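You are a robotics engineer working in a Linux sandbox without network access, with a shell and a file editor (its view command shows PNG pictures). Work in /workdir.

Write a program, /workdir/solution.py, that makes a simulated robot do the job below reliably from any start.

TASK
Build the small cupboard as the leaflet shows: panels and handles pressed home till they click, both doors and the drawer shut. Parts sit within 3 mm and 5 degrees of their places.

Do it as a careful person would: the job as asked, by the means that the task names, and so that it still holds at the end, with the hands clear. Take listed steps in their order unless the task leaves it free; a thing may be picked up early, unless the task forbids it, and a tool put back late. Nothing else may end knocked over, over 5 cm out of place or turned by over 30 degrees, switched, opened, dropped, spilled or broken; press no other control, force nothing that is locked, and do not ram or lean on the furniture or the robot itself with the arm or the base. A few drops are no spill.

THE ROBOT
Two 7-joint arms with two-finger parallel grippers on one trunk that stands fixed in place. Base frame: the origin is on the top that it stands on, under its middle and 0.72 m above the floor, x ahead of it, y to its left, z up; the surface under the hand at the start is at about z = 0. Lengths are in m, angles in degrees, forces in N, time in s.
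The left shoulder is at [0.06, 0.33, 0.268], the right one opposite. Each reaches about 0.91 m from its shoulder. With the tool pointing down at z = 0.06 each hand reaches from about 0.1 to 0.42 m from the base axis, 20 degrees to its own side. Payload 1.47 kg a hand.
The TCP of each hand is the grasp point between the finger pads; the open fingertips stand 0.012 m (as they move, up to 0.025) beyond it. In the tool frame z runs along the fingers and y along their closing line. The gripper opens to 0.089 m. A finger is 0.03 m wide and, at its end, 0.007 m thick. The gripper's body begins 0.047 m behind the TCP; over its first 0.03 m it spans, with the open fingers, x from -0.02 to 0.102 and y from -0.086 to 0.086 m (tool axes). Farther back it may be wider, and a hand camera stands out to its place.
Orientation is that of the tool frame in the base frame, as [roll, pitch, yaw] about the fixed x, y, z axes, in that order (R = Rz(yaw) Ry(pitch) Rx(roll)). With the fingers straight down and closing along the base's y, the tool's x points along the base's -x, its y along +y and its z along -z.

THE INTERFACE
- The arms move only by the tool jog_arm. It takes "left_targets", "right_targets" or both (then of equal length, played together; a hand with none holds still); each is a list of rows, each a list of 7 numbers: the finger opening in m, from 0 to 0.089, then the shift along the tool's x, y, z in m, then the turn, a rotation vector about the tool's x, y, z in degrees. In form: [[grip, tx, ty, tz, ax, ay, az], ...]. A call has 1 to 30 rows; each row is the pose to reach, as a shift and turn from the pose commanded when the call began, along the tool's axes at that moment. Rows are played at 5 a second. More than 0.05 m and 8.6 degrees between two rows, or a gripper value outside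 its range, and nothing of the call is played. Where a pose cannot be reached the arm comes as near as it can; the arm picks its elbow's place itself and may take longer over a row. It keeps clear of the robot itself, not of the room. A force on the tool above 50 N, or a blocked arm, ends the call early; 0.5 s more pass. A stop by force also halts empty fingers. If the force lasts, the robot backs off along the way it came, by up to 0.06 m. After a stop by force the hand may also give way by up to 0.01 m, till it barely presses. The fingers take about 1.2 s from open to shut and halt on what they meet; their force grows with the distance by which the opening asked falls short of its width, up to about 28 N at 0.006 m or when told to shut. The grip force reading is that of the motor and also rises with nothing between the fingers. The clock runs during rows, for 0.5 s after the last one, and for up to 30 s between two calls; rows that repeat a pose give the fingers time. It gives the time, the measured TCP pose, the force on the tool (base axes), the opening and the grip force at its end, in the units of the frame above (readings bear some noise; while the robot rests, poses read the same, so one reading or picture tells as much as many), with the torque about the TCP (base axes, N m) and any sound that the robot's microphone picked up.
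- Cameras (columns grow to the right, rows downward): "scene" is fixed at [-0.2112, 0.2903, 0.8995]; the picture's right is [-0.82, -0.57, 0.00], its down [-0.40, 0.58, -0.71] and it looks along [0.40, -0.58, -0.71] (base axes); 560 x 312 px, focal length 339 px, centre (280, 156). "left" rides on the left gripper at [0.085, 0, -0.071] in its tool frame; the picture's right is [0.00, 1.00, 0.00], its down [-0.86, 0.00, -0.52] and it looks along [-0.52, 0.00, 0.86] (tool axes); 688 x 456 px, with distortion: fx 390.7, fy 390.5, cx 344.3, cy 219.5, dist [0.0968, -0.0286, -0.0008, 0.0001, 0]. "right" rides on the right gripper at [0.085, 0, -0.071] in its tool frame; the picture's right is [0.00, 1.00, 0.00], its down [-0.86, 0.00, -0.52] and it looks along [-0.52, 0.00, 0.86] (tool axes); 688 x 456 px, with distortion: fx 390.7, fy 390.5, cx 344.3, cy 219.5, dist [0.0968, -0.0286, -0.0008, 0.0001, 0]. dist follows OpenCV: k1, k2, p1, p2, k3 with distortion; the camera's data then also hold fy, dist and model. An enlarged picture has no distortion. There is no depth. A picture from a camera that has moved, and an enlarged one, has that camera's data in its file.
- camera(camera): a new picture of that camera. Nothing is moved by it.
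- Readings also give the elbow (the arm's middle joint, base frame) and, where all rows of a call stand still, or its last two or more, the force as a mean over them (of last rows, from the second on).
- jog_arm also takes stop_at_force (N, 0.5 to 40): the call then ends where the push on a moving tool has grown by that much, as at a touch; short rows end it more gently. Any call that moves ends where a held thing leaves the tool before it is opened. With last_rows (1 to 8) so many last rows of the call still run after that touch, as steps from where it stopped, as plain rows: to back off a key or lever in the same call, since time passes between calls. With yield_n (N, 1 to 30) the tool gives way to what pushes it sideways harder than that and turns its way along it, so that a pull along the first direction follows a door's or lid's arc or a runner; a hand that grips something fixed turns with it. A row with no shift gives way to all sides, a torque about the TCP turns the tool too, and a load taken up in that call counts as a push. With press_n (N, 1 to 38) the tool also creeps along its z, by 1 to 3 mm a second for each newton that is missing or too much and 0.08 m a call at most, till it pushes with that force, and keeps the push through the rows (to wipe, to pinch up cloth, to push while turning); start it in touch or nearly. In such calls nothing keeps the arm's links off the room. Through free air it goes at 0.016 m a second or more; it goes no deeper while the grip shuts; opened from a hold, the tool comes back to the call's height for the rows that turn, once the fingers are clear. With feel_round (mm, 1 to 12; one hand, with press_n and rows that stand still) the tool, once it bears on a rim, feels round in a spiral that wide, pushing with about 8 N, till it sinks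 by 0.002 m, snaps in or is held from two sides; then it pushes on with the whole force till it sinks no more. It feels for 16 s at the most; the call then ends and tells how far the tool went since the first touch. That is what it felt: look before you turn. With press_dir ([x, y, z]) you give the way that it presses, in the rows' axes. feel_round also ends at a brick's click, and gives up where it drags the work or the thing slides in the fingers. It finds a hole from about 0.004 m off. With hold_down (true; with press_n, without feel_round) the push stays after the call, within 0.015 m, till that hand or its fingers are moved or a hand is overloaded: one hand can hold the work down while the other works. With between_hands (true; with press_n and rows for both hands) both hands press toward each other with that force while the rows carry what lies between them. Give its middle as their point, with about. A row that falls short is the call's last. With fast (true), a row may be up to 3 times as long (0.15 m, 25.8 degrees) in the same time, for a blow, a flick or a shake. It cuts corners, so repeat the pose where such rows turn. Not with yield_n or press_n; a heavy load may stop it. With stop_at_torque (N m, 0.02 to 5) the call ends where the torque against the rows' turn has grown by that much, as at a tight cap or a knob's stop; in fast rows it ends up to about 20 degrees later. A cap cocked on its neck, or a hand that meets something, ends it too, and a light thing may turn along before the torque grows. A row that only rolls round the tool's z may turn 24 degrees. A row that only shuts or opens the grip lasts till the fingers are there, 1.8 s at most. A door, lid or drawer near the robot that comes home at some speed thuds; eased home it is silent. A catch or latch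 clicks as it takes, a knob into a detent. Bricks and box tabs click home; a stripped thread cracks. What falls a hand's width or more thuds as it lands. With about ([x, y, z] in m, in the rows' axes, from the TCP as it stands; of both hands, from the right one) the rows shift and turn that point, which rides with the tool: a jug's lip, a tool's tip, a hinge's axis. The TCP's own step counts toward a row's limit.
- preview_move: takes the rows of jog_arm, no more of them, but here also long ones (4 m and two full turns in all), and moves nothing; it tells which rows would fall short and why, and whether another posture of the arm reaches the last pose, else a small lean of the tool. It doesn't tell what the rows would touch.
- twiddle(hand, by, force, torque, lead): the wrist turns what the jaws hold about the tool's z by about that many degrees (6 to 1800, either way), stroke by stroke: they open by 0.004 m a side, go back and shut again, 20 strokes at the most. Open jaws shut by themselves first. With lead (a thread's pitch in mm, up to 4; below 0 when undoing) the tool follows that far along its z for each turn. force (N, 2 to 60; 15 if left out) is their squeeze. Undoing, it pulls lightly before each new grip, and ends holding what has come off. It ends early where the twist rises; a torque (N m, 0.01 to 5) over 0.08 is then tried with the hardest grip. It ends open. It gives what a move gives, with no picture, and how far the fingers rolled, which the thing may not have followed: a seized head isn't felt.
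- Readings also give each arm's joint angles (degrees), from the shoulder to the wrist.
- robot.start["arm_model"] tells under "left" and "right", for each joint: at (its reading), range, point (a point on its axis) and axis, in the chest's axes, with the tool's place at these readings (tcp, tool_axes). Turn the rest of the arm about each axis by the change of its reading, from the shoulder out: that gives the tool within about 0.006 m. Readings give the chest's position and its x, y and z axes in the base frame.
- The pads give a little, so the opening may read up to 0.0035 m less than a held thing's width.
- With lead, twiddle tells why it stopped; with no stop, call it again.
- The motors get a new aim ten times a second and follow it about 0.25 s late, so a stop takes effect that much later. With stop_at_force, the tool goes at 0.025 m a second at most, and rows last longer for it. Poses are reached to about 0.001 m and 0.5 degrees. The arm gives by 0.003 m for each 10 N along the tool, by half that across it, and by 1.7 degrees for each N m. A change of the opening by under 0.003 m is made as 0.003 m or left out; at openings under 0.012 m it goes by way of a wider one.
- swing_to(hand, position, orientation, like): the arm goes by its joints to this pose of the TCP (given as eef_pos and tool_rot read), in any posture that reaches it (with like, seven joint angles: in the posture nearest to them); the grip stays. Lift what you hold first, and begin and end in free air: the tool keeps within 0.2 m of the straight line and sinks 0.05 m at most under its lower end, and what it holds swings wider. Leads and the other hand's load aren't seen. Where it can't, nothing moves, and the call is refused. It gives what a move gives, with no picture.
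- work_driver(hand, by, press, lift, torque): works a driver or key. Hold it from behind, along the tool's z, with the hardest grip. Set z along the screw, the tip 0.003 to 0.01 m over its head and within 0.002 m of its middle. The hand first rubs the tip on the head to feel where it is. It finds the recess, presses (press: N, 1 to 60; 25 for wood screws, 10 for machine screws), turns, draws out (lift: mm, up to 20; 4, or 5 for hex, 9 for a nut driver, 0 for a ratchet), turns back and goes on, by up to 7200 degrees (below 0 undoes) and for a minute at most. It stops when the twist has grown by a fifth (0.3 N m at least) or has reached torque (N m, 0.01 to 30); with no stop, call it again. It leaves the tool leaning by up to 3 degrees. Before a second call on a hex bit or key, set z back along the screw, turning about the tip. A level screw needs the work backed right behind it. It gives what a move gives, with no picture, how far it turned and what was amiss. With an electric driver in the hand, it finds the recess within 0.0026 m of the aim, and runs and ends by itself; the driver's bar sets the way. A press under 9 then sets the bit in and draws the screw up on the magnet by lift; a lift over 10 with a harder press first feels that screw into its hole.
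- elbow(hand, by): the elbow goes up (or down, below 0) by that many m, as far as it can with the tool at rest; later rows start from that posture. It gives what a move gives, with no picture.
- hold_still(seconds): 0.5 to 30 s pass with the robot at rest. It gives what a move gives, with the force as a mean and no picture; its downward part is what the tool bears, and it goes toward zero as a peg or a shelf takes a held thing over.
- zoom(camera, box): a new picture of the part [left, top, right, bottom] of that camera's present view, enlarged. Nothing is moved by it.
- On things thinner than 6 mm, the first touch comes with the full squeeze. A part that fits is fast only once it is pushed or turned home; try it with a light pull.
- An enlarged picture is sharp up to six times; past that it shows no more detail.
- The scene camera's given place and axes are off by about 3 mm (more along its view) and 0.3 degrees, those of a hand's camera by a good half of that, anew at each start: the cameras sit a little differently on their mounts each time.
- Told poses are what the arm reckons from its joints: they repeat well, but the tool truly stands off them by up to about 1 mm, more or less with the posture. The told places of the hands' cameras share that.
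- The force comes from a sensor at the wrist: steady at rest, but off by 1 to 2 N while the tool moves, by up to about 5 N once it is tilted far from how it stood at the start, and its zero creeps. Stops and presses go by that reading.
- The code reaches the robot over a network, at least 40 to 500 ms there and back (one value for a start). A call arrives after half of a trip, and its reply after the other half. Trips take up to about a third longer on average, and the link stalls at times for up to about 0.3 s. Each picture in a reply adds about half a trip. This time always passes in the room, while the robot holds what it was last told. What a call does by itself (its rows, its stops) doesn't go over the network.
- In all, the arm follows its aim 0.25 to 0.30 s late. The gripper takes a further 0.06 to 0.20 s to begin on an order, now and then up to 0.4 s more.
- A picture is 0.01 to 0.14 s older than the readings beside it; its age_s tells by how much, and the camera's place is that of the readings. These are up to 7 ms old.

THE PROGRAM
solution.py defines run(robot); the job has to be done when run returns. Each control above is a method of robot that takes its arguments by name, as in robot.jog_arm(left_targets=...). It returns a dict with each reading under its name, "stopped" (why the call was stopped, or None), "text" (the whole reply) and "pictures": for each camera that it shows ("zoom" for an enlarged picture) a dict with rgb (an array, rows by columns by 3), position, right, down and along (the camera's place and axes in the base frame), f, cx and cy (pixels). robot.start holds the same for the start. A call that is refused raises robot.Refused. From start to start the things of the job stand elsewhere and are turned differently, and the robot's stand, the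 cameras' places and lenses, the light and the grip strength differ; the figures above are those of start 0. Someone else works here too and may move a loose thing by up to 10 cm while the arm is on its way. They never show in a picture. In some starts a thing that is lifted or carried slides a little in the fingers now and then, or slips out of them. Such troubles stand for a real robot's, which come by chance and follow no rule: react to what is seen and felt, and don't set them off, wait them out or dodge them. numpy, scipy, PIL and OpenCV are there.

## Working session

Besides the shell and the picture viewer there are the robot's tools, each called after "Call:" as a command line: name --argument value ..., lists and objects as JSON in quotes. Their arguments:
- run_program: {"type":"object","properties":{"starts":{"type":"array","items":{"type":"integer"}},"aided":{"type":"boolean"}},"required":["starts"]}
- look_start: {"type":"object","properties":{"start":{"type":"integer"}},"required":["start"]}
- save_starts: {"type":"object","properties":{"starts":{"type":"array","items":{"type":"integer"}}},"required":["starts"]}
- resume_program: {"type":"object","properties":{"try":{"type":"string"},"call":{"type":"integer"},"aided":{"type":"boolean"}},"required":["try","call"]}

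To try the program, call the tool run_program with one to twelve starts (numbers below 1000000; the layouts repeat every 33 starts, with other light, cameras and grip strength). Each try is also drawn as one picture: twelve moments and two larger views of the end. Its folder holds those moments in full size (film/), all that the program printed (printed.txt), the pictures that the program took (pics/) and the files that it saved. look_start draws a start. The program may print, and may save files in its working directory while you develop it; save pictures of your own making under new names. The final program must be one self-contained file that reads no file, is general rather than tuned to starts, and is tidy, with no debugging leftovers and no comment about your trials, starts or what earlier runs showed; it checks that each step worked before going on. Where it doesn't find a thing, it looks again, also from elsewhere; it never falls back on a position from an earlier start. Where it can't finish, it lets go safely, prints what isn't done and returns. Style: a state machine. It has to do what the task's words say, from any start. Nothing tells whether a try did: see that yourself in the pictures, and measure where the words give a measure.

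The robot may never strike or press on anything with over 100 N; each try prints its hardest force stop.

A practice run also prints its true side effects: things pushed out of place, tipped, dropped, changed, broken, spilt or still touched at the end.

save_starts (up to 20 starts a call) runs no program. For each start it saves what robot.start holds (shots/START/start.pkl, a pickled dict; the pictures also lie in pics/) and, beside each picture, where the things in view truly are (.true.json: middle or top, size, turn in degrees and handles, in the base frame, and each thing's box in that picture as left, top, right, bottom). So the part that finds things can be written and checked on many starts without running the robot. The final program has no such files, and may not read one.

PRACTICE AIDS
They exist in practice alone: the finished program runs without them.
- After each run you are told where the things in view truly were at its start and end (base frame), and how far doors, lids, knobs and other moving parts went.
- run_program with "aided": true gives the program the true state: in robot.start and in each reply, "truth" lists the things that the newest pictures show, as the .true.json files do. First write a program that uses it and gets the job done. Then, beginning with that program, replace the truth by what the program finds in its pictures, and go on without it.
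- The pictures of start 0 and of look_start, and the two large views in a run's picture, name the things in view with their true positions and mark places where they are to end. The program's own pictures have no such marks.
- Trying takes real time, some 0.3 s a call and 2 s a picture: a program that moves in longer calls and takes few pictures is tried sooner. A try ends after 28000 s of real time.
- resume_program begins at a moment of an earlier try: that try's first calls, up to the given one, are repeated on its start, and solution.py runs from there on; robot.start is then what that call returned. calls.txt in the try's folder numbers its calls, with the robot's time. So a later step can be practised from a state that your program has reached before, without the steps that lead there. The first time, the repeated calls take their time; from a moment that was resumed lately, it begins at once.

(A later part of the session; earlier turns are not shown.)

```bash
cd /workdir; cat src/05_vision.py
```

```text
# ---------------------------------------------------------------- pictures and edge fitting

CONTRASTS = np.array([[0.1, 0.1, 0.1], [-0.5, 0.5, 0], [0, -0.5, 0.5]]).T


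class View:
    """An enlarged picture with its camera. `blind` marks where the robot itself is in the way."""

    def __init__(self, picture, lens, fingers, others):
        self.rgb = np.asarray(picture["rgb"])
        self.told = frame(picture["position"], np.array([picture[k] for k in ("right", "down", "along")]).T)
        self.focal = picture["f"]
        self.centre = np.array([picture["cx"], picture["cy"]]) - 0.5
        self.size = np.array(self.rgb.shape[1::-1])
        self.lens = lens
        if lens.balance is None:
            black = self.rgb[self.cover(fingers[:4], -1.5 * MM)]
            black = black[black.sum(1) <= np.median(black.sum(1))].mean(0) + 1
            lens.balance = black.mean() / black
        self.image = cv2.GaussianBlur(np.float32(self.rgb * lens.balance), (0, 0), 0.8)
        plain = cv2.medianBlur(np.uint8(np.hypot(*tints(self.image)) < 0.09), 5)
        plain = cv2.dilate(plain, np.ones((9, 9))) > 0
        self.blind = (self.cover(fingers, 2 * MM) & plain) | self.cover(others, 10 * MM)

    @property
    def pose(self):
        return self.told @ twist(self.lens.mount)

    def project(self, points, pose=None):
        local = apply(inverse(self.pose if pose is None else pose), points)
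        return self.centre + self.focal * local[..., :2] / np.maximum(local[..., 2:], 1e-3)

    def on_plane(self, pixels, height):
        """Where the rays through these pixels meet a level plane."""
        pose = self.pose
        rays = np.insert((np.asarray(pixels, float) - self.centre) / self.focal, 2, 1, axis=-1) @ pose[:3, :3].T
        return pose[:3, 3] + rays * (height - pose[2, 3]) / np.minimum(rays[..., 2:], -1e-3)

    def shows(self, points, margin=4):
        """Which points lie within the picture and clear of the robot."""
        pixels = self.project(points)
        inside = np.all((pixels >= margin) & (pixels <= self.size - 1 - margin), axis=-1)
        x, y = np.moveaxis(np.clip(pixels, 0, self.size - 1).astype(int), -1, 0)
        return inside & ~self.blind[y, x]

    def sample(self, image, pixels):
        x, y = np.moveaxis(np.asarray(pixels, np.float32), -1, 0)
        return cv2.remap(image, x, y, cv2.INTER_LINEAR, borderMode=cv2.BORDER_REPLICATE)

    def cover(self, solids, grow=0.0):
        """The pixels that these solids cover."""
        mask = np.zeros(self.rgb.shape[:2], np.uint8)
        pose, signs = self.pose, corners_of(np.array([[-1] * 3, [1] * 3]))
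        for solid in solids:
            corners = solid[:3] + signs * (solid[12:15] + solid[15] + grow) @ solid[3:12].reshape(3, 3)
            if np.all((corners - pose[:3, 3]) @ pose[:3, 2] > 5 * MM):
                cv2.fillConvexPoly(mask, cv2.convexHull(np.int32(self.project(corners, pose))), 1)
        return mask > 0

    def grain(self, point):
        """The size of a pixel at the distance of a point."""
        return np.linalg.norm(point - self.told[:3, 3]) / self.focal


def tints(image):
    """How much greener than red, and how much bluer than green, the pixels are."""
    r, g, b = np.moveaxis(image, -1, 0)
    return (g - r) / (g + r + 8), (b - g) / (b + g + 8)


def likeness(colour, image):
    """From -1 for pixels that are clearly not of a colour to 1 for those that clearly are."""
    green, blue = tints(image)
    if colour == "yellow":
        margin = np.minimum(np.minimum(1.6 * green - blue - 0.09, -0.19 - blue), 0.01 - green)
    elif colour == "pink":
        margin = np.minimum(-0.08 - green, blue)
    elif colour == "grey":
        margin = 0.07 - np.hypot(1.5 * green + 0.02, blue + 0.02)
    elif colour == "paper":
        return -likeness("wood", image)
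    elif colour == "wood":
        margin = np.minimum(np.minimum(-0.015 - green, -0.06 - blue), blue + 0.28)
    else:
        margin = green - 0.025
    return np.clip(margin / 0.025, -1, 1)


def hidden(points, eye, solids, shrink=0.7 * MM, colours=None):
    """Which points lie in or behind these solids, or behind those of their own colour."""
    axes, half = solids[:, 3:12].reshape(-1, 3, 3), solids[:, 12:15] + 0.7 * solids[:, 15:16] - shrink
    start = np.tensordot(points, axes, (1, 2)) - np.einsum("sij,sj->si", axes, solids[:, :3])
    way = np.tensordot(eye - points, axes, (1, 2)) + 1e-12
    middle, span = -start / way, np.abs(half / way)
    near, far = (middle - span).max(2), (middle + span).min(2)
    alike = True if colours is None else colours[:, None] == np.take(COLOURS, solids[:, 16].astype(int))
    return np.any((near < far) & (far > 0) & (near < 1) & alike, axis=1)


def outline(shape, pose, eye, others):
    """The edge points that show from `eye`: their indices, places and outward directions."""
    local_eye = apply(inverse(pose), eye)
    sight = unit(local_eye - shape.point)
    outward = unit(np.cross(shape.tangent, sight))
    facing_a, facing_b = np.sum(shape.face_a * sight, 1), np.sum(shape.face_b * sight, 1)
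    is_box = shape.form == "box"
    outward[is_box & (np.sum(outward * (shape.face_a + shape.face_b), 1) < 0)] *= -1
    shows = np.where(is_box, facing_a * facing_b < 0, (shape.form == "rod") | (facing_a > 0.2))
    k = np.flatnonzero(shows & (np.abs(np.sum(shape.tangent * sight, 1)) < 0.97))
    place = shape.point + outward * shape.radius[:, None]
    beside = place + outward * 1.2 * MM
    inner = hidden((beside + sight)[k], (beside - sight)[k], shape.solids, 0, shape.colour[k])
    k = k[(shape.form[k] == "hole") | ~inner]
    k = k[~hidden(place[k], local_eye, shape.solids) & ~hidden(apply(pose, beside[k]), eye, others)]
    return k, place[k], outward[k]


def find_edges(view, shape, pose, reach, others):
    """Searches across the expected outline, `reach` to either side, for the true one.

    Gives the outline's points, the pixels found for them, the outline's normals in the picture
    (scaled to metres) and the number of points that were looked for.
    """
    eye = view.pose[:3, 3]
    index, place, outward = outline(shape, pose, eye, others)
    world = apply(pose, place)
    keep = view.shows(world)
    index, place, outward, world = index[keep], place[keep], outward[keep], world[keep]
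    if len(index) < 3:
        return place[:0], np.zeros((0, 2)), np.zeros((0, 2)), 0
    pixels = view.project(world)
    along = unit(view.project(apply(pose, place + shape.tangent[index] * 0.1 * MM)) - pixels)
    across = view.project(apply(pose, place + outward * 0.1 * MM)) - pixels
    across = unit(across - along * np.sum(across * along, 1, keepdims=True))
    scale = ((world - eye) @ view.pose[:3, 2]) / view.focal
    half = int(np.ceil(reach / np.median(scale))) + 5
    steps = np.arange(-half, half + 1.0)
    line = pixels[:, None] + across[:, None] * steps[:, None]
    profile = np.mean([view.sample(view.image, line + along[:, None] * t) for t in (-3, -1.5, 0, 1.5, 3)], 0)
    light = uniform_filter1d(profile.mean(2), 9, 1)[:, 1:-1] + 8
    change = np.linalg.norm((profile[:, 2:] - profile[:, :-2]) @ CONTRASTS, axis=2)
    ours = np.zeros(profile.shape[:2], bool)
    for colour in set(shape.colour[index]):
        ours |= (shape.colour[index] == colour)[:, None] & (likeness(colour, profile) > -1)
    ours = np.roll(ours, 3, 1)[:, 1:-1]
    score = change / light * np.where(ours, 1, 0.15) * np.exp(-0.5 * (steps[1:-1] * scale[:, None] / reach) ** 2)
    score[:, 1:-1] *= (change[:, 1:-1] >= change[:, 2:]) & (change[:, 1:-1] >= change[:, :-2])
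    best = 3 + np.argmax(score[:, 3:-3], 1)
    rows = np.arange(len(best))
    before, peak, after = (change[rows, best + k] for k in (-1, 0, 1))
    offset = steps[best + 1] + 0.5 * (before - after) / np.minimum(before - 2 * peak + after, -1e-6)
    good = score[rows, best] > 0.02
    found = pixels + across * offset[:, None]
    return place[good], found[good], (across * scale[:, None])[good], len(index)


ON_TABLE = (1, 1, 0, 0, 0, 1)
FREE = (1, 1, 1, 1, 1, 1)
FINE = (4, 2, 1, 0.6)
WIDER = (12, 7, *FINE)
GOOD = 0.88
STRIDE = np.repeat([20 * MM, np.radians(10)], 3)


def fit(shape, pose, views, others, freedom=ON_TABLE, axes=None, reaches=FINE, start=None, calibrate=False):
    """Moves a shape until its outline lies on the edges in the pictures.

    `freedom` tells how far it may plausibly shift from the pose along and turn about `axes` (level ones
    through its middle, if none are given), 1 standing for 20 mm or 10 degrees. With `calibrate` the
    camera's mount is fitted as well. Gives the pose and the share of the outline that was found.
    """
    axes = frame(apply(pose, shape.middle)) if axes is None else axes
    spread = STRIDE * freedom
    loose = np.flatnonzero(spread)
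    mount = views[0].lens.mount
    mount_spread = np.repeat([1.5 * MM, np.radians(0.2)], 3)
    away = inverse(axes) @ (pose if start is None else start) @ inverse(pose) @ axes
    x = np.r_[np.r_[away[:3, 3], rotation_vector(away)][loose] / spread[loose], mount / mount_spread if calibrate else []]

    def placed(x):
        v = np.zeros(6)
        v[loose] = x[:len(loose)] * spread[loose]
        return axes @ twist(v) @ inverse(axes) @ pose

    def misses(x):
        T = placed(x)
        cameras = [v.told @ twist(x[-6:] * mount_spread) if calibrate else v.pose for v in views]
        return np.concatenate([np.sum((v.project(apply(T, place), camera) - found) * normal, 1)
                               for v, camera, (place, found, normal, _) in zip(views, cameras, edges)])

    def costs(x):
        m = misses(x) / tolerance
        return np.r_[np.sign(m) * np.sqrt(np.log1p(m * m)), 3 * x * min(1, 0.3 * MM / tolerance)]

    for reach in reaches:
        edges = [find_edges(v, shape, placed(x), reach * MM, others) for v in views]
        if sum(len(e[0]) for e in edges) < 8:
            return pose, 0.0
        tolerance = max(0.4 * reach, 0.25) * MM
        x = least_squares(costs, x, method="lm", max_nfev=25 * len(x), xtol=1e-5, ftol=1e-5).x
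        if calibrate:
            mount[:] = x[-6:] * mount_spread
    distance = np.linalg.norm(axes[:3, 3] - views[0].told[:3, 3])
    return placed(x), np.sum(np.abs(misses(x)) < max(reaches[-1] * MM, distance / 350)) / sum(e[3] for e in edges)


def agreement(shape, pose, views, others, plain=1.0):
    """How well the pictures show the shape's colours and dark holes where they should be, from -1 to 1.
    It is scaled by `plain` where only one of several colours would show."""
    seen = {}
    world, solids = apply(pose, shape.skin), np.vstack([moved(shape.solids, pose), others])
    for view in views:
        sight = unit(view.pose[:3, 3] - world)
        k = np.flatnonzero(view.shows(world) & (np.sum(sight @ pose[:3, :3] * shape.normal, 1) > 0.25))
        k = k[~hidden((world + sight * 0.5 * MM)[k], view.pose[:3, 3], solids, 0)]
        for colour in set(shape.skin_colour[k]):
            pixels = view.project(world[k[shape.skin_colour[k] == colour]])[None]
            if colour == "dark":
                around = cv2.medianBlur(view.rgb[..., 1], 2 * int(9 * MM / view.grain(world[0])) + 3)
                ratio = view.sample(view.rgb[..., 1], pixels) / (view.sample(around, pixels) + 1.0)
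                values = np.clip(8 * (0.75 - ratio), -1, 1)
            else:
                values = likeness(colour, view.sample(view.image, pixels))
            seen.setdefault(colour, []).extend(values[0])
    shares = [(np.mean(values), min(len(values), 12)) for values in seen.values()]
    scale = plain if len(seen) == 1 < len(set(shape.skin_colour)) else 1.0
    return scale * np.average([s for s, _ in shares], weights=[n for _, n in shares]) if seen else 0.0


class Overlap:
    """Tells for many poses at once how much of its colours a shape covers in the pictures. Other colours
    count against it, and what the known solids account for counts little."""

    def __init__(self, shape, views, known):
        area = np.cumsum(shape.area * (shape.skin_colour != "dark"))
        k = np.searchsorted(area, np.arange(400) * 0.618034 % 1 * area[-1], "right")
        self.points, self.normals = np.float32(shape.skin[k].T), np.float32(shape.normal[k].T)
        colours, self.layer = np.unique(shape.skin_colour[k], return_inverse=True)
        self.views, self.maps = views, []
        for view in views:
            alike = np.array([likeness(colour, view.image) for colour in colours])
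            for layer, colour in zip(alike, colours):
                theirs = known[np.isin(known[:, 16], [COLOURS.index(colour), COLOURS.index("paper")])]
                layer[view.cover(theirs, 1.5 * MM) & (layer > 0)] *= 0.2
            alike = np.where(alike > 0, alike, np.minimum(alike.max(0), 0)) * ~view.blind
            self.maps.append(np.array([np.pad(cv2.blur(layer, (5, 5)), 1) for layer in alike]))

    @staticmethod
    def pixels(view, x, y, depth):
        return tuple(np.clip(view.centre[k] + 1.5 + view.focal * p / depth, 0, view.size[k] + 1).astype(int)
                     for k, p in ((1, y), (0, x)))

    def at(self, points):
        """How much the pictures speak for any of the colours at these points."""
        local = [apply(inverse(view.pose), points).T for view in self.views]
        return sum(maps.max(0)[self.pixels(view, x, y, np.maximum(z, 0.01))]
                   for view, maps, (x, y, z) in zip(self.views, self.maps, local))

    def __call__(self, poses):
        total = 0
        for view, maps in zip(self.views, self.maps):
            local = np.float32(inverse(view.pose) @ poses)[:, :3]
            points = local[..., :3] @ self.points + local[..., 3:]
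            depth = np.maximum(points[:, 2], 0.01)
            facing = np.maximum(-np.sum(local[..., :3] @ self.normals * points, 1), 0) / depth
            total += np.mean(facing * maps[(self.layer, *self.pixels(view, points[:, 0], points[:, 1], depth))], 1)
        return total


def posed(shape, middles, rotations):
    """The poses that put a shape's middle at these points, turned in these ways."""
    poses = np.tile(np.eye(4), (len(rotations), 1, 1))
    poses[:, :3, :3], poses[:, :3, 3] = rotations, middles - rotations @ shape.middle
    return poses


def hunt(shape, poses, overlap, freedom, axes=None, keep=3):
    """Shakes poses about, ever more gently, and gives the few that end up with the best overlap."""
    random, R = np.random.default_rng(0), np.eye(3) if axes is None else axes[:3, :3]
    poses = np.array(poses)
    scores = overlap(poses)
    for scale in np.geomspace(1, 0.05, 14):
        best = np.argsort(-scores)[:max(keep, min(int(0.7 * len(poses)), 200))]
        poses = poses[best]
        tries = np.repeat(poses, max(6, 120 // len(poses)), 0)
        steps = scale * STRIDE * freedom * random.normal(size=(len(tries), 6)) * (random.random((len(tries), 6)) < 0.6)
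        spins = Rotation.from_rotvec(steps[:, 3:] @ R.T)
        middles = tries[:, :3] @ np.r_[shape.middle, 1]
        pivots = middles if axes is None else axes[:3, 3]
        middles = pivots + spins.apply(middles - pivots) + steps[:, :3] @ R.T
        tries = posed(shape, middles, spins.as_matrix() @ tries[:, :3, :3]).reshape(len(poses), -1, 4, 4)
        tries = np.concatenate([poses[:, None], tries], 1)
        results = overlap(tries.reshape(-1, 4, 4)).reshape(len(poses), -1)
        poses, scores = tries[np.arange(len(poses)), results.argmax(1)], results.max(1)
    return list(poses[np.argsort(-scores)[:keep]])


def judged(shape, pose, views, others, *arguments):
    """A fitted pose and its merit, which is 1 where the outline and the colours match all over."""
    pose, share = fit(shape, pose, views, others, *arguments)
    return (2 * share + agreement(shape, pose, views, others)) / 3, pose


def locate(shape, guess, views, others, freedom=ON_TABLE, axes=None):
    """The merit and the pose of the best match of a shape that should be near the guess."""
    best = judged(shape, guess, views, others, freedom, axes)
    if best[0] < GOOD:
        rough = hunt(shape, [guess] * 8, Overlap(shape, views, others), freedom, axes)
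        for reaches, start in product((WIDER, FINE), (rough[0], guess, rough[-1])):
            merit, pose = judged(shape, guess, views, others, freedom, axes, reaches, start)
            best = (merit, pose) if merit > best[0] + 0.02 else best
            if best[0] > GOOD:
                break
    return best


def seek(shape, near, radius, views, others, upright=False):
    """The merit and the pose of the best match of a shape around a point, however it lies or leans."""
    random, best, known = np.random.default_rng(0), (0.0, None), others
    turns = turn("z", np.arange(4) * 90)[:, :3, :3] if upright else Rotation.create_group("O").as_matrix()
    freedom = np.array(ON_TABLE if upright else FREE) * [*[min(1, np.ptp(shape.bounds) / 0.1)] * 3, 2, 2, 2]
    for _ in range(4):
        overlap = Overlap(shape, views, known)
        points = near + random.normal(size=(60000, 3)) * radius / 2
        points[:, 2] = shape.middle[2] if upright else 0.25 * random.random(len(points)) ** 3
        points = points[np.argsort(-overlap.at(points) - 0.3 * len(views) * random.random(len(points)))[:400]]
        spins = turn("z", random.uniform(0, 90, 2000))[:, :3, :3] @ random.choice(turns, 2000)
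        rough = hunt(shape, posed(shape, np.tile(points, (5, 1)), spins), overlap, freedom)[0]
        twins = posed(shape, apply(rough, shape.middle), rough[:3, :3] @ turns)
        for start in hunt(shape, twins, overlap, 0.4 * freedom, keep=8):
            if apply(start, shape.corners)[:, 2].min() > -0.03:
                found = judged(shape, start, views, others, freedom, None, WIDER if upright else WIDER[1:])
                best = max(best, found, key=lambda pair: pair[0])
        if best[0] > 0.75:
            break
        known = np.vstack([known, grown(moved(shape.solids, rough), 0.02)])
    return best


def ground(low, high, cell):
    """A grid of points on the table."""
    x, y = np.meshgrid(*[np.arange(a, b + cell / 2, cell) for a, b in zip(low, high)])
    return np.dstack([x, y, 0 * x])


def evidence(views, colour, points, known=()):
    """How far the pictures speak for a colour at a grid of points, leaving out what the known solids cover."""
    total = weight = np.zeros(points.shape[:2], np.float32)
    for view in views:
        usable = np.pad(~(view.blind | view.cover(known, 2 * MM))[1:-1, 1:-1], 1).astype(np.float32)
        pixels = view.project(points)
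        counts = view.sample(usable, pixels)
        total, weight = total + counts * view.sample(likeness(colour, view.image), pixels), weight + counts
    return total / np.maximum(weight, 1)


def search(shape, rest, views, region, known=(), count=3):
    """The places within a convex region of the table where the colours in the pictures best match the
    shape as seen from above, each with its score."""
    solids = moved(shape.solids, rest)
    extent = apply(rest, shape.extent)
    middle, height = (extent.min(0) + extent.max(0)) / 2 * [1, 1, 0], extent[:, 2].max()
    radius = np.linalg.norm((extent - middle)[:, :2], axis=1).max()
    cell = np.clip(radius / 20, 2.5 * MM, 8 * MM)
    half = np.ones(2) * (int(radius / cell) + 5) * cell
    patch, table = ground(-half, half, cell), ground(region.min(0) - radius, region.max(0) + radius, cell)
    top, colours = np.zeros(patch.shape[:2]), np.full(patch.shape[:2], "", object)
    names = np.array([p.colour for p in shape.pieces if p.form != "hole"], object)
    for z in np.linspace(0, height, 25)[1:] - 0.5 * MM:
        apart = distances((patch + middle + z * UP).reshape(-1, 3), solids).reshape(*top.shape, -1)
        inside = apart.min(2) < max(0.5 * MM, height / 100)
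        top[inside], colours[inside] = np.ceil(z / height * 6) * height / 6, names[apart.argmin(2)][inside]
    seen = cache(lambda colour, z: evidence(views, colour, table + z * UP, known))
    layers, main = [], names[0]
    for colour in set(colours[top > 0]):
        share = (colours == colour) / (np.sum(colours == colour) + 30)
        layers += [(seen(colour, z), share * (top == z)) for z in set(top[colours == colour])]
    away = cv2.distanceTransform(np.uint8(top == 0), cv2.DIST_L2, 3)
    ring = (away > 1) & (away < 4)
    layers.append((-np.minimum(seen(main, 0.0), seen(main, np.median(top[top > 0]))), ring / ring.sum()))
    weight = sum(kernel.sum() for _, kernel in layers)
    yaws = np.arange(0, 360, 10 if radius < 0.06 else 5)
    scores = np.zeros((len(yaws), *table.shape[:2]), np.float32)
    for (k, yaw), (image, kernel) in product(enumerate(yaws), layers):
        spin = cv2.getRotationMatrix2D((len(patch) // 2,) * 2, -float(yaw), 1)
        scores[k] += cv2.filter2D(image, -1, cv2.warpAffine(np.float32(kernel / weight), spin, kernel.shape),
                                  borderType=cv2.BORDER_CONSTANT)
    scores[:, np.max(np.insert(table[..., :2], 2, 1, axis=2) @ ConvexHull(region).equations.T, 2) > 0] = -1
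    result = []
    for _ in range(count):
        k, i, j = np.unravel_index(np.argmax(scores), scores.shape)
        result.append((scores[k, i, j], flat(*table[i, j, :2], yaws[k]) @ frame(-middle) @ rest))
        near = np.linalg.norm(table - table[i, j], axis=2) < 0.6 * radius
        scores[np.abs(wrap(yaws - yaws[k]))[:, None, None] * near < 45 * near] = -1
    return result
```

```bash
cd /workdir; cat src/03_arm.py src/06_world.py
```

```text
# ---------------------------------------------------------------- the arms

LINKS = np.array([[0, 0, 0], [0, 0, 0], [0, 0, 293], [52.5, 0, 0], [-77.5, 0, 342.5], [0, 0, 0], [-76, 0, 97]]) * MM
FLANGE = shift(z=149.8 * MM) @ turn("z", 180)
DOWN = turn("y", 180)
CAMERA = shift(0.085, 0, -0.071) @ turn("y", -31.15) @ turn("z", 90)
WIDE = 0.089
SELF_GAP = 0.021
PALM = solids_of(box(23, 52, (-85, -45)), box(37, 53, (-180, -85)), box((-57, -33), 20, (-118, -82)),
                 box((78, 114), 14, (-100, -62)), box((37, 80), 6, (-128, -92)))
JOINT_GIVE = np.array([3.0, 1.1, 1.3, 0.95, 1.3, 2.3, 2.0]) * 1e-3
TOOL_GIVE = np.array([0.12, 0.12, 0.25]) * MM


def link_solids(s):
    """The solids of the first six links, each in its own frame; the two arms mirror each other."""
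    return [solids_of(rod((0, 0, -330), (0, 0, 50), 50), rod((0, -128 * s, 0), (0, 50 * s, 0), 50)),
            solids_of(rod((0, -80 * s, -52), (0, -62 * s, 190), 52), rod((0, 0, 90), (0, 0, 300), 47)),
            solids_of(rod((52.5, -85 * s, 0), (52.5, 112 * s, 0), 50)),
            solids_of(rod((10, 65 * s, -40), (-95, 25 * s, 140), 45), rod((-77.5, 0, 50), (-77.5, 0, 250), 45)),
            solids_of(rod((0, -45 * s, 0), (0, 90 * s, 0), 45), rod((0, 20 * s, -170), (0, 75 * s, -20), 30)),
            solids_of(rod((42, 0, -5), (-118, 0, 15), 42), rod((-76, 0, -42), (-76, 0, 112), 42))]


def fingertips(opening):
    """How far the fingertips stand beyond the TCP."""
    return np.interp(opening, [0, 0.02, 0.035, 0.06, WIDE], [24.3, 25.3, 24.6, 20.9, 12.0]) * MM


def finger_pieces(opening):
    """The two fingers' plates and ribs, and then their links."""
    half, tip = opening / 2 / MM, fingertips(opening) / MM
    parts = ((16, 0, 7, 42, 0), (8.5, 0, 14, 42, 8), (13, 3, 26, 70, 42), (6, 20, min(52, 87 - half), 95, 54))
    return [box(x, (s * (half + inner), s * (half + outer)), (tip - back, tip - front))
            for x, inner, outer, back, front in parts for s in (-1, 1)]


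def finger_solids(opening):
    return solids_of(*finger_pieces(opening))


def hand_solids(opening):
    return np.vstack([finger_solids(opening), PALM])


HAND_SIZE = len(hand_solids(0))


@dataclass
class Lens:
    """What is learnt about a hand camera: its error on its mount and its colour balance."""
    mount: np.ndarray = field(default_factory=lambda: np.zeros(6))
    balance: np.ndarray = None
    calibrated: bool = False


class Arm:
    """One arm: its geometry, its latest readings and its plain moves."""

    def __init__(self, robot, side):
        self.robot, self.side = robot, side
        model = robot.start["arm_model"][side]
        self.limits = np.array(model["range"]).T + [[7], [-7]]
        self.shoulder = np.add(robot.start["chest position"], model["point"][0])
        self.signs = np.where(np.arange(7) % 2, 1, np.sign(model["axis"][0][2]))
        self.solids = link_solids(np.sign(self.shoulder[1]))
        self.lens = Lens()
        self.load = None
        self.heard = ""
        self._read(robot.start)
        self.aim = self.pose
        self.opening = min(self.width, WIDE)

    # ---- geometry

    def frames(self, joints):
        """The frames of the seven links and of the tool."""
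        angles = np.moveaxis(np.asarray(joints) * self.signs, -1, 0)
        result = [frame(self.shoulder)]
        for k, (link, angle) in enumerate(zip(LINKS, angles)):
            result.append(result[-1] @ frame(link) @ turn("zy"[k % 2], angle))
        return result[1:] + [result[-1] @ FLANGE]

    def _posture(self, pose, roll, swivel):
        """Joint angles for given angles of the last and the third joint, and how far the forearm
        then is from standing square to the wrist's axis."""
        wrist = pose @ inverse(FLANGE) @ turn("z", -roll) @ frame(-LINKS[6])
        x, y, z = np.moveaxis(wrist[..., :3, 3] - self.shoulder, -1, 0)
        upper, fore = complex(*(LINKS[2] + LINKS[3])[::-2]), complex(*LINKS[4][::-2])
        with np.errstate(invalid="ignore"):
            bend = np.arccos((x * x + y * y + z * z - abs(upper) ** 2 - abs(fore) ** 2) / (2 * abs(upper * fore)))
            elbow = np.where(bend > 0.25, bend, np.nan) + np.angle(upper / fore)
            span = upper + fore * np.exp(1j * elbow)
            aside, ahead = span.imag * np.sin(np.radians(swivel)), span.imag * np.cos(np.radians(swivel))
            out = np.sqrt(x * x + y * y - aside * aside)
        angles = [np.degrees(np.arctan2(y, x) - np.arctan2(aside, out)),
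                  wrap(np.degrees(np.arctan2(out, z) - np.arctan2(ahead, span.real))), swivel, np.degrees(elbow)]
        forearm = turn("z", angles[0]) @ turn("y", angles[1]) @ turn("z", swivel) @ turn("y", angles[3])
        rest = np.swapaxes(forearm[..., :3, :3], -1, -2) @ wrist[..., :3, :3]
        angles += [np.degrees(np.arctan2(-rest[..., 0, 1], rest[..., 1, 1])),
                   np.degrees(np.arctan2(-rest[..., 2, 0], rest[..., 2, 2])), roll]
        return np.stack(np.broadcast_arrays(*angles), -1) * self.signs, rest[..., 2, 1]

    def postures(self, pose):
        """Joint angles that reach a pose, the most relaxed first."""
        rolls, swivels = np.arange(-170.0, 171, 5), np.arange(-90.0, 91, 15)
        miss = self._posture(pose, rolls[:, None], swivels)[1]
        i, j = np.nonzero(miss[:-1] * miss[1:] <= 0)
        share = miss[i, j] / (miss[i, j] - miss[i + 1, j] + 1e-12)
        joints, miss = self._posture(pose, rolls[i] + 5 * share, swivels[j])
        joints = joints[np.all((joints > self.limits[0]) & (joints < self.limits[1]), 1) & (np.abs(miss) < 0.02)]
        return joints[np.argsort(strain(joints))]

    def links(self, joints, first=0):
        """The solids of the links from the given one on."""
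        frames = self.frames(joints)
        return np.vstack([moved(self.solids[k], frames[k]) for k in range(first, 6)])

    def fits(self, joints, hand, obstacles, caution=1.0):
        """Whether in all these postures the links are clear of the obstacles, and the arm of itself."""
        frames = self.frames(joints)
        hand = np.vstack([hand[:HAND_SIZE], grown(hand[HAND_SIZE:], (3 * MM - SELF_GAP) * caution)])
        for k in (0, 1, 3):
            back = np.linalg.inv(frames[k])
            ends = [moved(hand, back @ frames[7])] + [moved(self.solids[j], back @ frames[j]) for j in range(k + 4, 6)]
            if clearance(np.vstack(ends), self.solids[k], 0.05) < SELF_GAP * caution:
                return False
        return clearance(self.links(joints, 1), obstacles, 0.03) > 0.01 * caution

    def hand(self):
        """The solids of the hand and its load, in the tool's frame."""
        if self.load is None:
            return hand_solids(self.opening)
        return np.vstack([hand_solids(self.width), moved(self.load.thing.kind.shape.solids, self.load.seat)])

    def holding(self, pose):
        """The tool's pose that brings the load to this one."""
        return pose @ inverse(self.load.seat)

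    def height(self, pose):
        """How far the load stands above this pose."""
        return (self.pose @ self.load.seat - pose)[2, 3]

    def give(self, force):
        """How far the TCP yields to a force on it."""
        frames = self.frames(self.joints)
        axes = np.array([T[:3, 2 - k % 2] for k, T in enumerate(frames[:7])])
        levers = np.cross(axes, frames[7][:3, 3] - np.array([T[:3, 3] for T in frames[:7]]))
        tool = self.pose[:3, :3]
        return levers.T @ (JOINT_GIVE * (levers @ force)) + tool @ (TOOL_GIVE * (tool.T @ force))

    # ---- moves

    def _read(self, reply):
        def get(name):
            return np.array(reply[f"{self.side}_{name}"], float)

        self.pose = frame(get("eef_pos"), Rotation.from_euler("xyz", get("tool_rot"), degrees=True).as_matrix())
        self.joints, self.width = get("joint angles"), float(get("width"))
        self.force = get("mean force" if f"{self.side}_mean force" in reply else "ft_force")
        self.torque, self.stopped = get("torque"), reply.get("stopped")
        self.heard += str(reply.get("heard") or "")

    def _call(self, control, **arguments):
        try:
            self._read(getattr(self.robot, control)(**arguments))
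        except self.robot.Refused as refusal:
            raise Refusal(f"the {self.side} arm cannot move as asked ({refusal})") from None
        if self.stopped:
            self.aim = self.pose
        if self.load is not None and self.width < self.load.grasp.width - 5 * MM:
            thing, self.load = self.load.thing, None
            thing.pose, thing.lost = shift(*self.pose[:2, 3]), True
            raise Trouble(f"the {thing.kind.name} slipped out of the fingers")

    def swing(self, joints, pose=None):
        """Turns all joints evenly to these angles: in stages, and by rows where a swing is refused."""
        stages = int(np.max(np.abs(joints - self.joints) / [70, 50, 70, 70, 70, 70, 400])) + 1
        for stage in np.linspace(self.joints, joints, stages + 1)[1:]:
            goal = pose if pose is not None and np.allclose(stage, joints) else self.frames(stage)[7]
            try:
                self._call("swing_to", hand=self.side, position=goal[:3, 3].tolist(), orientation=euler_angles(goal),
                           like=stage.tolist())
            except Refusal:
                self.trace([*self.frames(np.linspace(self.joints, stage, 8)[1:-1])[7], goal])
            if self.stopped:
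                raise Trouble(f"the {self.side} arm was stopped on its way ({self.stopped})")
            self.aim = goal

    def jog(self, poses, **options):
        """Plays the poses as rows, and tells whether all of them were played."""
        for start in range(0, len(poses), 30):
            part = poses[start:start + 30]
            steps = [inverse(self.aim) @ pose for pose in part]
            rows = [[self.opening, *T[:3, 3].tolist(), *np.degrees(rotation_vector(T)).tolist()] for T in steps]
            self._call("jog_arm", **{f"{self.side}_targets": rows}, **options)
            if self.stopped:
                return False
            self.aim = part[-1]
        return True

    def trace(self, poses, step=0.03):
        """Moves in straight lines from pose to pose."""
        if not self.jog([T for a, b in zip([self.aim, *poses], poses) for T in line(a, b, step)] + [poses[-1]]):
            raise Trouble(f"the {self.side} arm was stopped on its way ({self.stopped})")
        if gap(self.pose, self.aim)[0] > 0.012 + MM * np.linalg.norm(self.force):
            self.aim = self.pose
            raise Trouble(f"the {self.side} arm falls short of its goal")

    def slide(self, goal, step=0.03):
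        self.trace([goal], step)

    def feel(self, goal, force=3.0, step=2 * MM):
        """Moves slowly towards the goal, and tells whether the hand met something on its way."""
        return not self.jog(line(self.aim, goal, step) + [goal], stop_at_force=force)

    def nudge(self, goal, step=1.5 * MM, force=1.2):
        """The same for things that slide under a light push: the force is read at rest after each step."""
        way, rest = unit((goal - self.aim)[:3, 3]), self.force
        for pose in line(self.aim, goal, step):
            self.slide(pose)
            if (rest - self.force) @ way > force:
                return True
        return False

    def settle(self, goal, step=0.03):
        """Moves to the goal and makes up for most of what the arm falls short of it."""
        self.slide(goal, step)
        if gap(self.pose, goal)[0] > 0.5 * MM:
            self.slide(frame(0.6 * (goal - self.pose)[:3, 3]) @ self.aim)

    def grip(self, opening):
        if abs(opening - self.opening) > 0.5 * MM:
            self.opening = float(opening)
            self.jog([self.aim] * 2)

    def picture(self, points=None, margin=20):
        """An undistorted picture of the part of the camera's view that holds these points."""
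        area = np.array([[0.0, 0.0], [688.0, 456.0]])
        if points is not None:
            local = apply(inverse(self.pose @ CAMERA), points)
            slopes = np.clip(local[:, :2] / np.maximum(local[:, 2:], 0.01), -1.2, 1.2)
            square = np.sum(slopes * slopes, 1, keepdims=True)
            pixels = [344, 220] + 391 * slopes * (1 + 0.097 * square - 0.029 * square * square)
            area = np.clip([pixels.min(0) - margin, pixels.max(0) + margin], area[0] + [[0], [60]],
                           area[1] - [[60], [0]])
        return self.robot.zoom(camera=self.side, box=area.ravel().tolist())["pictures"]["zoom"]


def strain(joints):
    """How far postures are from a relaxed one."""
    return (np.abs(joints[..., 2]) + 0.5 * np.abs(joints[..., 4]) + 0.1 * np.abs(joints[..., 6])
            + np.maximum(0, 55 - joints[..., 3]) + np.maximum(0, joints[..., 3] - 160)) / 100


def nearest(choices, joints, most):
    """The postures in which no joint is farther than `most` from the given angles, the nearest first."""
    apart = np.abs(choices - joints)
    return choices[[k for k in np.argsort(apart.sum(1)) if apart[k].max() < most]]

# ---------------------------------------------------------------- the room, and moving about in it

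MAST = solids_of(rod((0, 0, -50), (0, 0, 20), 45),
                 *[rod((-20 * k, 0, 100 * k), (-20 * k - 35, 0, 100 * k + 175), 28) for k in range(7)])
TABLE = solids_of(box(2000, 2000, (-500, 0)))
OPEN = 0.04


@dataclass(eq=False)
class Thing:
    """Something on the table. `pocket` is its frame in the insert while it stands there."""
    kind: Kind
    pose: np.ndarray
    pocket: np.ndarray = None
    lost: bool = False
    seen_by: Arm = None

    @property
    def solids(self):
        return moved(self.kind.shape.solids, self.pose)

    @property
    def corners(self):
        return apply(self.pose, self.kind.shape.corners)

    @property
    def middle(self):
        return apply(self.pose, self.kind.shape.middle)

    def surroundings(self, margin):
        return self.corners + margin * unit(self.corners - self.middle)


@dataclass
class Load:
    """A thing in the hand; `seat` is its frame in the tool's, `origin` where it was taken from."""
    thing: Thing
    grasp: Grasp
    seat: np.ndarray
    origin: np.ndarray


def looking(target, distance, azimuth, tilt=31.15):
    """The tool's pose for a camera that looks at the target from the given side."""
    camera = frame(target) @ turn("z", azimuth) @ turn("y", tilt) @ shift(z=distance)
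    return camera @ turn("x", 180) @ turn("z", 90) @ inverse(CAMERA)


def around(arm, azimuth, distance):
    """A point on the table, by its bearing and distance from an arm's base."""
    return apply(flat(*arm.shoulder[:2], azimuth), (distance, 0, 0))


class World:
    """The arms and the things around them. Plans and makes moves that touch nothing."""

    def __init__(self, robot):
        self.arms = self.left, self.right = Arm(robot, "left"), Arm(robot, "right")
        self.things = []
        self.fixed = TABLE
        self.floor = 0.27
        self.random = np.random.default_rng(0)
        self.parked = {}
        for arm, azimuth in zip(self.arms, (150, -150)):
            aside = frame(around(arm, azimuth, 0.38) + 0.3 * UP) @ turn("z", azimuth + 180) @ DOWN
            self.parked[arm] = arm.postures(aside)[0]

    def other(self, arm):
        return self.left if arm is self.right else self.right

    def standing(self, without=()):
        held = [arm.load.thing for arm in self.arms if arm.load]
        return [thing for thing in self.things if thing not in (*without, *held)]

    def obstacles(self, arm, without=(), planning=False):
        """All that an arm has to avoid. For planning, the other arm counts as parked."""
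        other = self.other(arm)
        joints = self.parked[other] if planning else other.joints
        robot = np.vstack([MAST, other.links(joints), moved(other.hand(), other.frames(joints)[7])])
        return np.vstack([self.fixed, grown(robot, SELF_GAP), *[thing.solids for thing in self.standing(without)]])

    def view(self, arm, points=None):
        """A picture from where the hand is: of these points, or of all that its camera sees."""
        other = self.other(arm)
        fingers = np.vstack([moved(finger_solids(each.width), each.pose) for each in (arm, other)])
        bodies = np.vstack([MAST, arm.links(arm.joints)[:3], other.links(other.joints), moved(PALM, other.pose)])
        if points is not None:
            rays = np.linspace((arm.pose @ CAMERA)[:3, 3], (points[:, None] + points) / 2, 16).reshape(-1, 3)
            bodies = bodies[distances(rays, bodies).min(0) < 0.015]
        return View(arm.picture(points), arm.lens, fingers, bodies)

    def follow(self, arm, poses, hand, obstacles, like=None):
        """Joint angles that take the arm through these poses in one posture with its links clear, or None."""
        choices = cache(lambda k: arm.postures(poses[k]))
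        for first in choices(0)[:12] if like is None else nearest(choices(0), like, 60)[:6]:
            chain = [first]
            while len(chain) < len(poses) and len(following := nearest(choices(len(chain)), chain[-1], 45)):
                chain.append(following[0])
            if len(chain) == len(poses) and arm.fits(np.array(chain), hand, obstacles):
                return chain
        return None

    def way_out(self, arm, pose, joints, obstacles):
        """Poses that lead from a pose up, and away from a shoulder, till the hand is in the open; and the
        posture there."""
        hand, poses = arm.hand(), [pose]
        away = min([(pose[:3, 3] - each.shoulder) * [1, 1, 0] for each in self.arms], key=np.linalg.norm)
        for _ in range(14):
            solids = moved(hand, poses[-1])
            low, room = lowest(solids) < self.floor, clearance(solids, obstacles, OPEN + MM)
            if not low and room > OPEN and arm.fits(joints, hand, obstacles, 2):
                break
            ways = (UP, unit(away)) if low or np.linalg.norm(away) > 0.25 else (unit(away), UP)
            for following in (frame(0.025 * way) @ poses[-1] for way in ways):
                if (clearance(moved(hand, following), obstacles) > min(room - MM, 3 * MM)
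                        and (chain := self.follow(arm, [following], hand, obstacles, joints))):
                    poses, joints = poses + [following], chain[0]
                    break
            else:
                break
        return poses, joints

    def route(self, arm, end, obstacles):
        """Postures through which the arm can swing to the given one. Except close to the two ends, the
        hand stays above all low things and well away from the others."""
        hand, start = arm.hand(), arm.joints
        ends = arm.frames(np.array([start, end]))[7]
        lows = [lowest(moved(hand, pose)) for pose in ends]
        caution = next((c for c in (1.6, 1.2, 0.8) if arm.fits(np.array([start, end]), hand, obstacles, c + 0.2)), 0.3)

        def free(a, b):
            joints = np.linspace(a, b, int(np.max(np.abs(b - a) / [3, 3, 3, 3, 5, 5, 10])) + 2)[1:]
            tools = arm.frames(joints)[7]
            away = np.linalg.norm(tools[:, None, :3, 3] - ends[:, :3, 3], axis=2)
            solids = grown(moved(hand, tools), np.repeat(np.minimum(0.3 * away.min(1), 0.8 * OPEN), len(hand)))
            tools[:, 2, 3] -= np.minimum(self.floor, np.min(lows + 0.4 * away, 1)) - 0.015
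            return (lowest(moved(hand, tools)) > 0 and clearance(solids, obstacles, MM) > 0
                    and arm.fits(joints, hand, obstacles, caution))

        trees = [[start]], [[end]]
        tips = [tree[0] for tree in trees]
        for attempt in range(300):
            if len(tips) == 2 and free(tips[0][-1], tips[1][-1]):
                stops, way = tips[0] + tips[1][::-1], [start]
                while len(stops) > 1:
                    stops = stops[next((k for k in range(len(stops) - 1, 1, -1) if free(stops[0], stops[k])), 1):]
                    way.append(stops[0])
                return way
            detour = self.random.normal([0, -1, 0, 0, 0, 0, 0], [1, 0.7, 0.7, 1, 1, 1, 1]) * min(8 + attempt, 45)
            target = np.clip(start + self.random.uniform() * (end - start) + detour, *arm.limits)
            tips = []
            for tree in trees:
                branch = min(tree, key=lambda branch: np.abs(branch[-1] - target).sum())
                steps = (branch[-1] + share * (target - branch[-1]) for share in (1, 0.5, 0.2))
                if (step := next((step for step in steps if free(branch[-1], step)), None)) is not None:
                    tree.append(branch + [step])
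                    tips.append(tree[-1])
        raise Trouble(f"the {arm.side} arm finds no free way")

    def travel(self, arm, goal, like=None, alone=True):
        """Takes the hand to the goal: straight if that is near and free, else up, over and down."""
        if alone:
            self.park(self.other(arm))
        obstacles, hand = self.obstacles(arm), arm.hand()
        distance, angle = gap(arm.aim, goal)
        if distance < 0.16 and angle < 35 and (like is None or np.abs(like - arm.joints).max() < 45):
            way = line(arm.aim, goal)
            if clearance(moved(hand, way), obstacles) > 0.004 and self.follow(arm, way, hand, obstacles, arm.joints):
                return arm.slide(goal)
        if not (chain := self.follow(arm, [goal], hand, obstacles, like)):
            raise Trouble(f"the {arm.side} arm cannot get there")
        coming, end = self.way_out(arm, goal, chain[0], obstacles)
        if leaving := self.way_out(arm, arm.aim, arm.joints, obstacles)[0][1:]:
            arm.trace(leaving)
        for joints in self.route(arm, end, obstacles)[1:]:
            arm.swing(joints, coming[-1] if joints is end else None)
        return arm.trace(coming[-2::-1]) if len(coming) > 1 else None

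    def park(self, arm):
        """Puts an arm aside, if need be after the other one."""
        if np.abs(arm.joints - self.parked[arm]).max() > 20:
            for mover in (arm, self.other(arm), arm):
                with suppress(Trouble):
                    self.travel(mover, mover.frames(self.parked[mover])[7], self.parked[mover], alone=False)
                    if mover is arm:
                        return
            raise Trouble(f"the {arm.side} arm cannot get out of the way")
```

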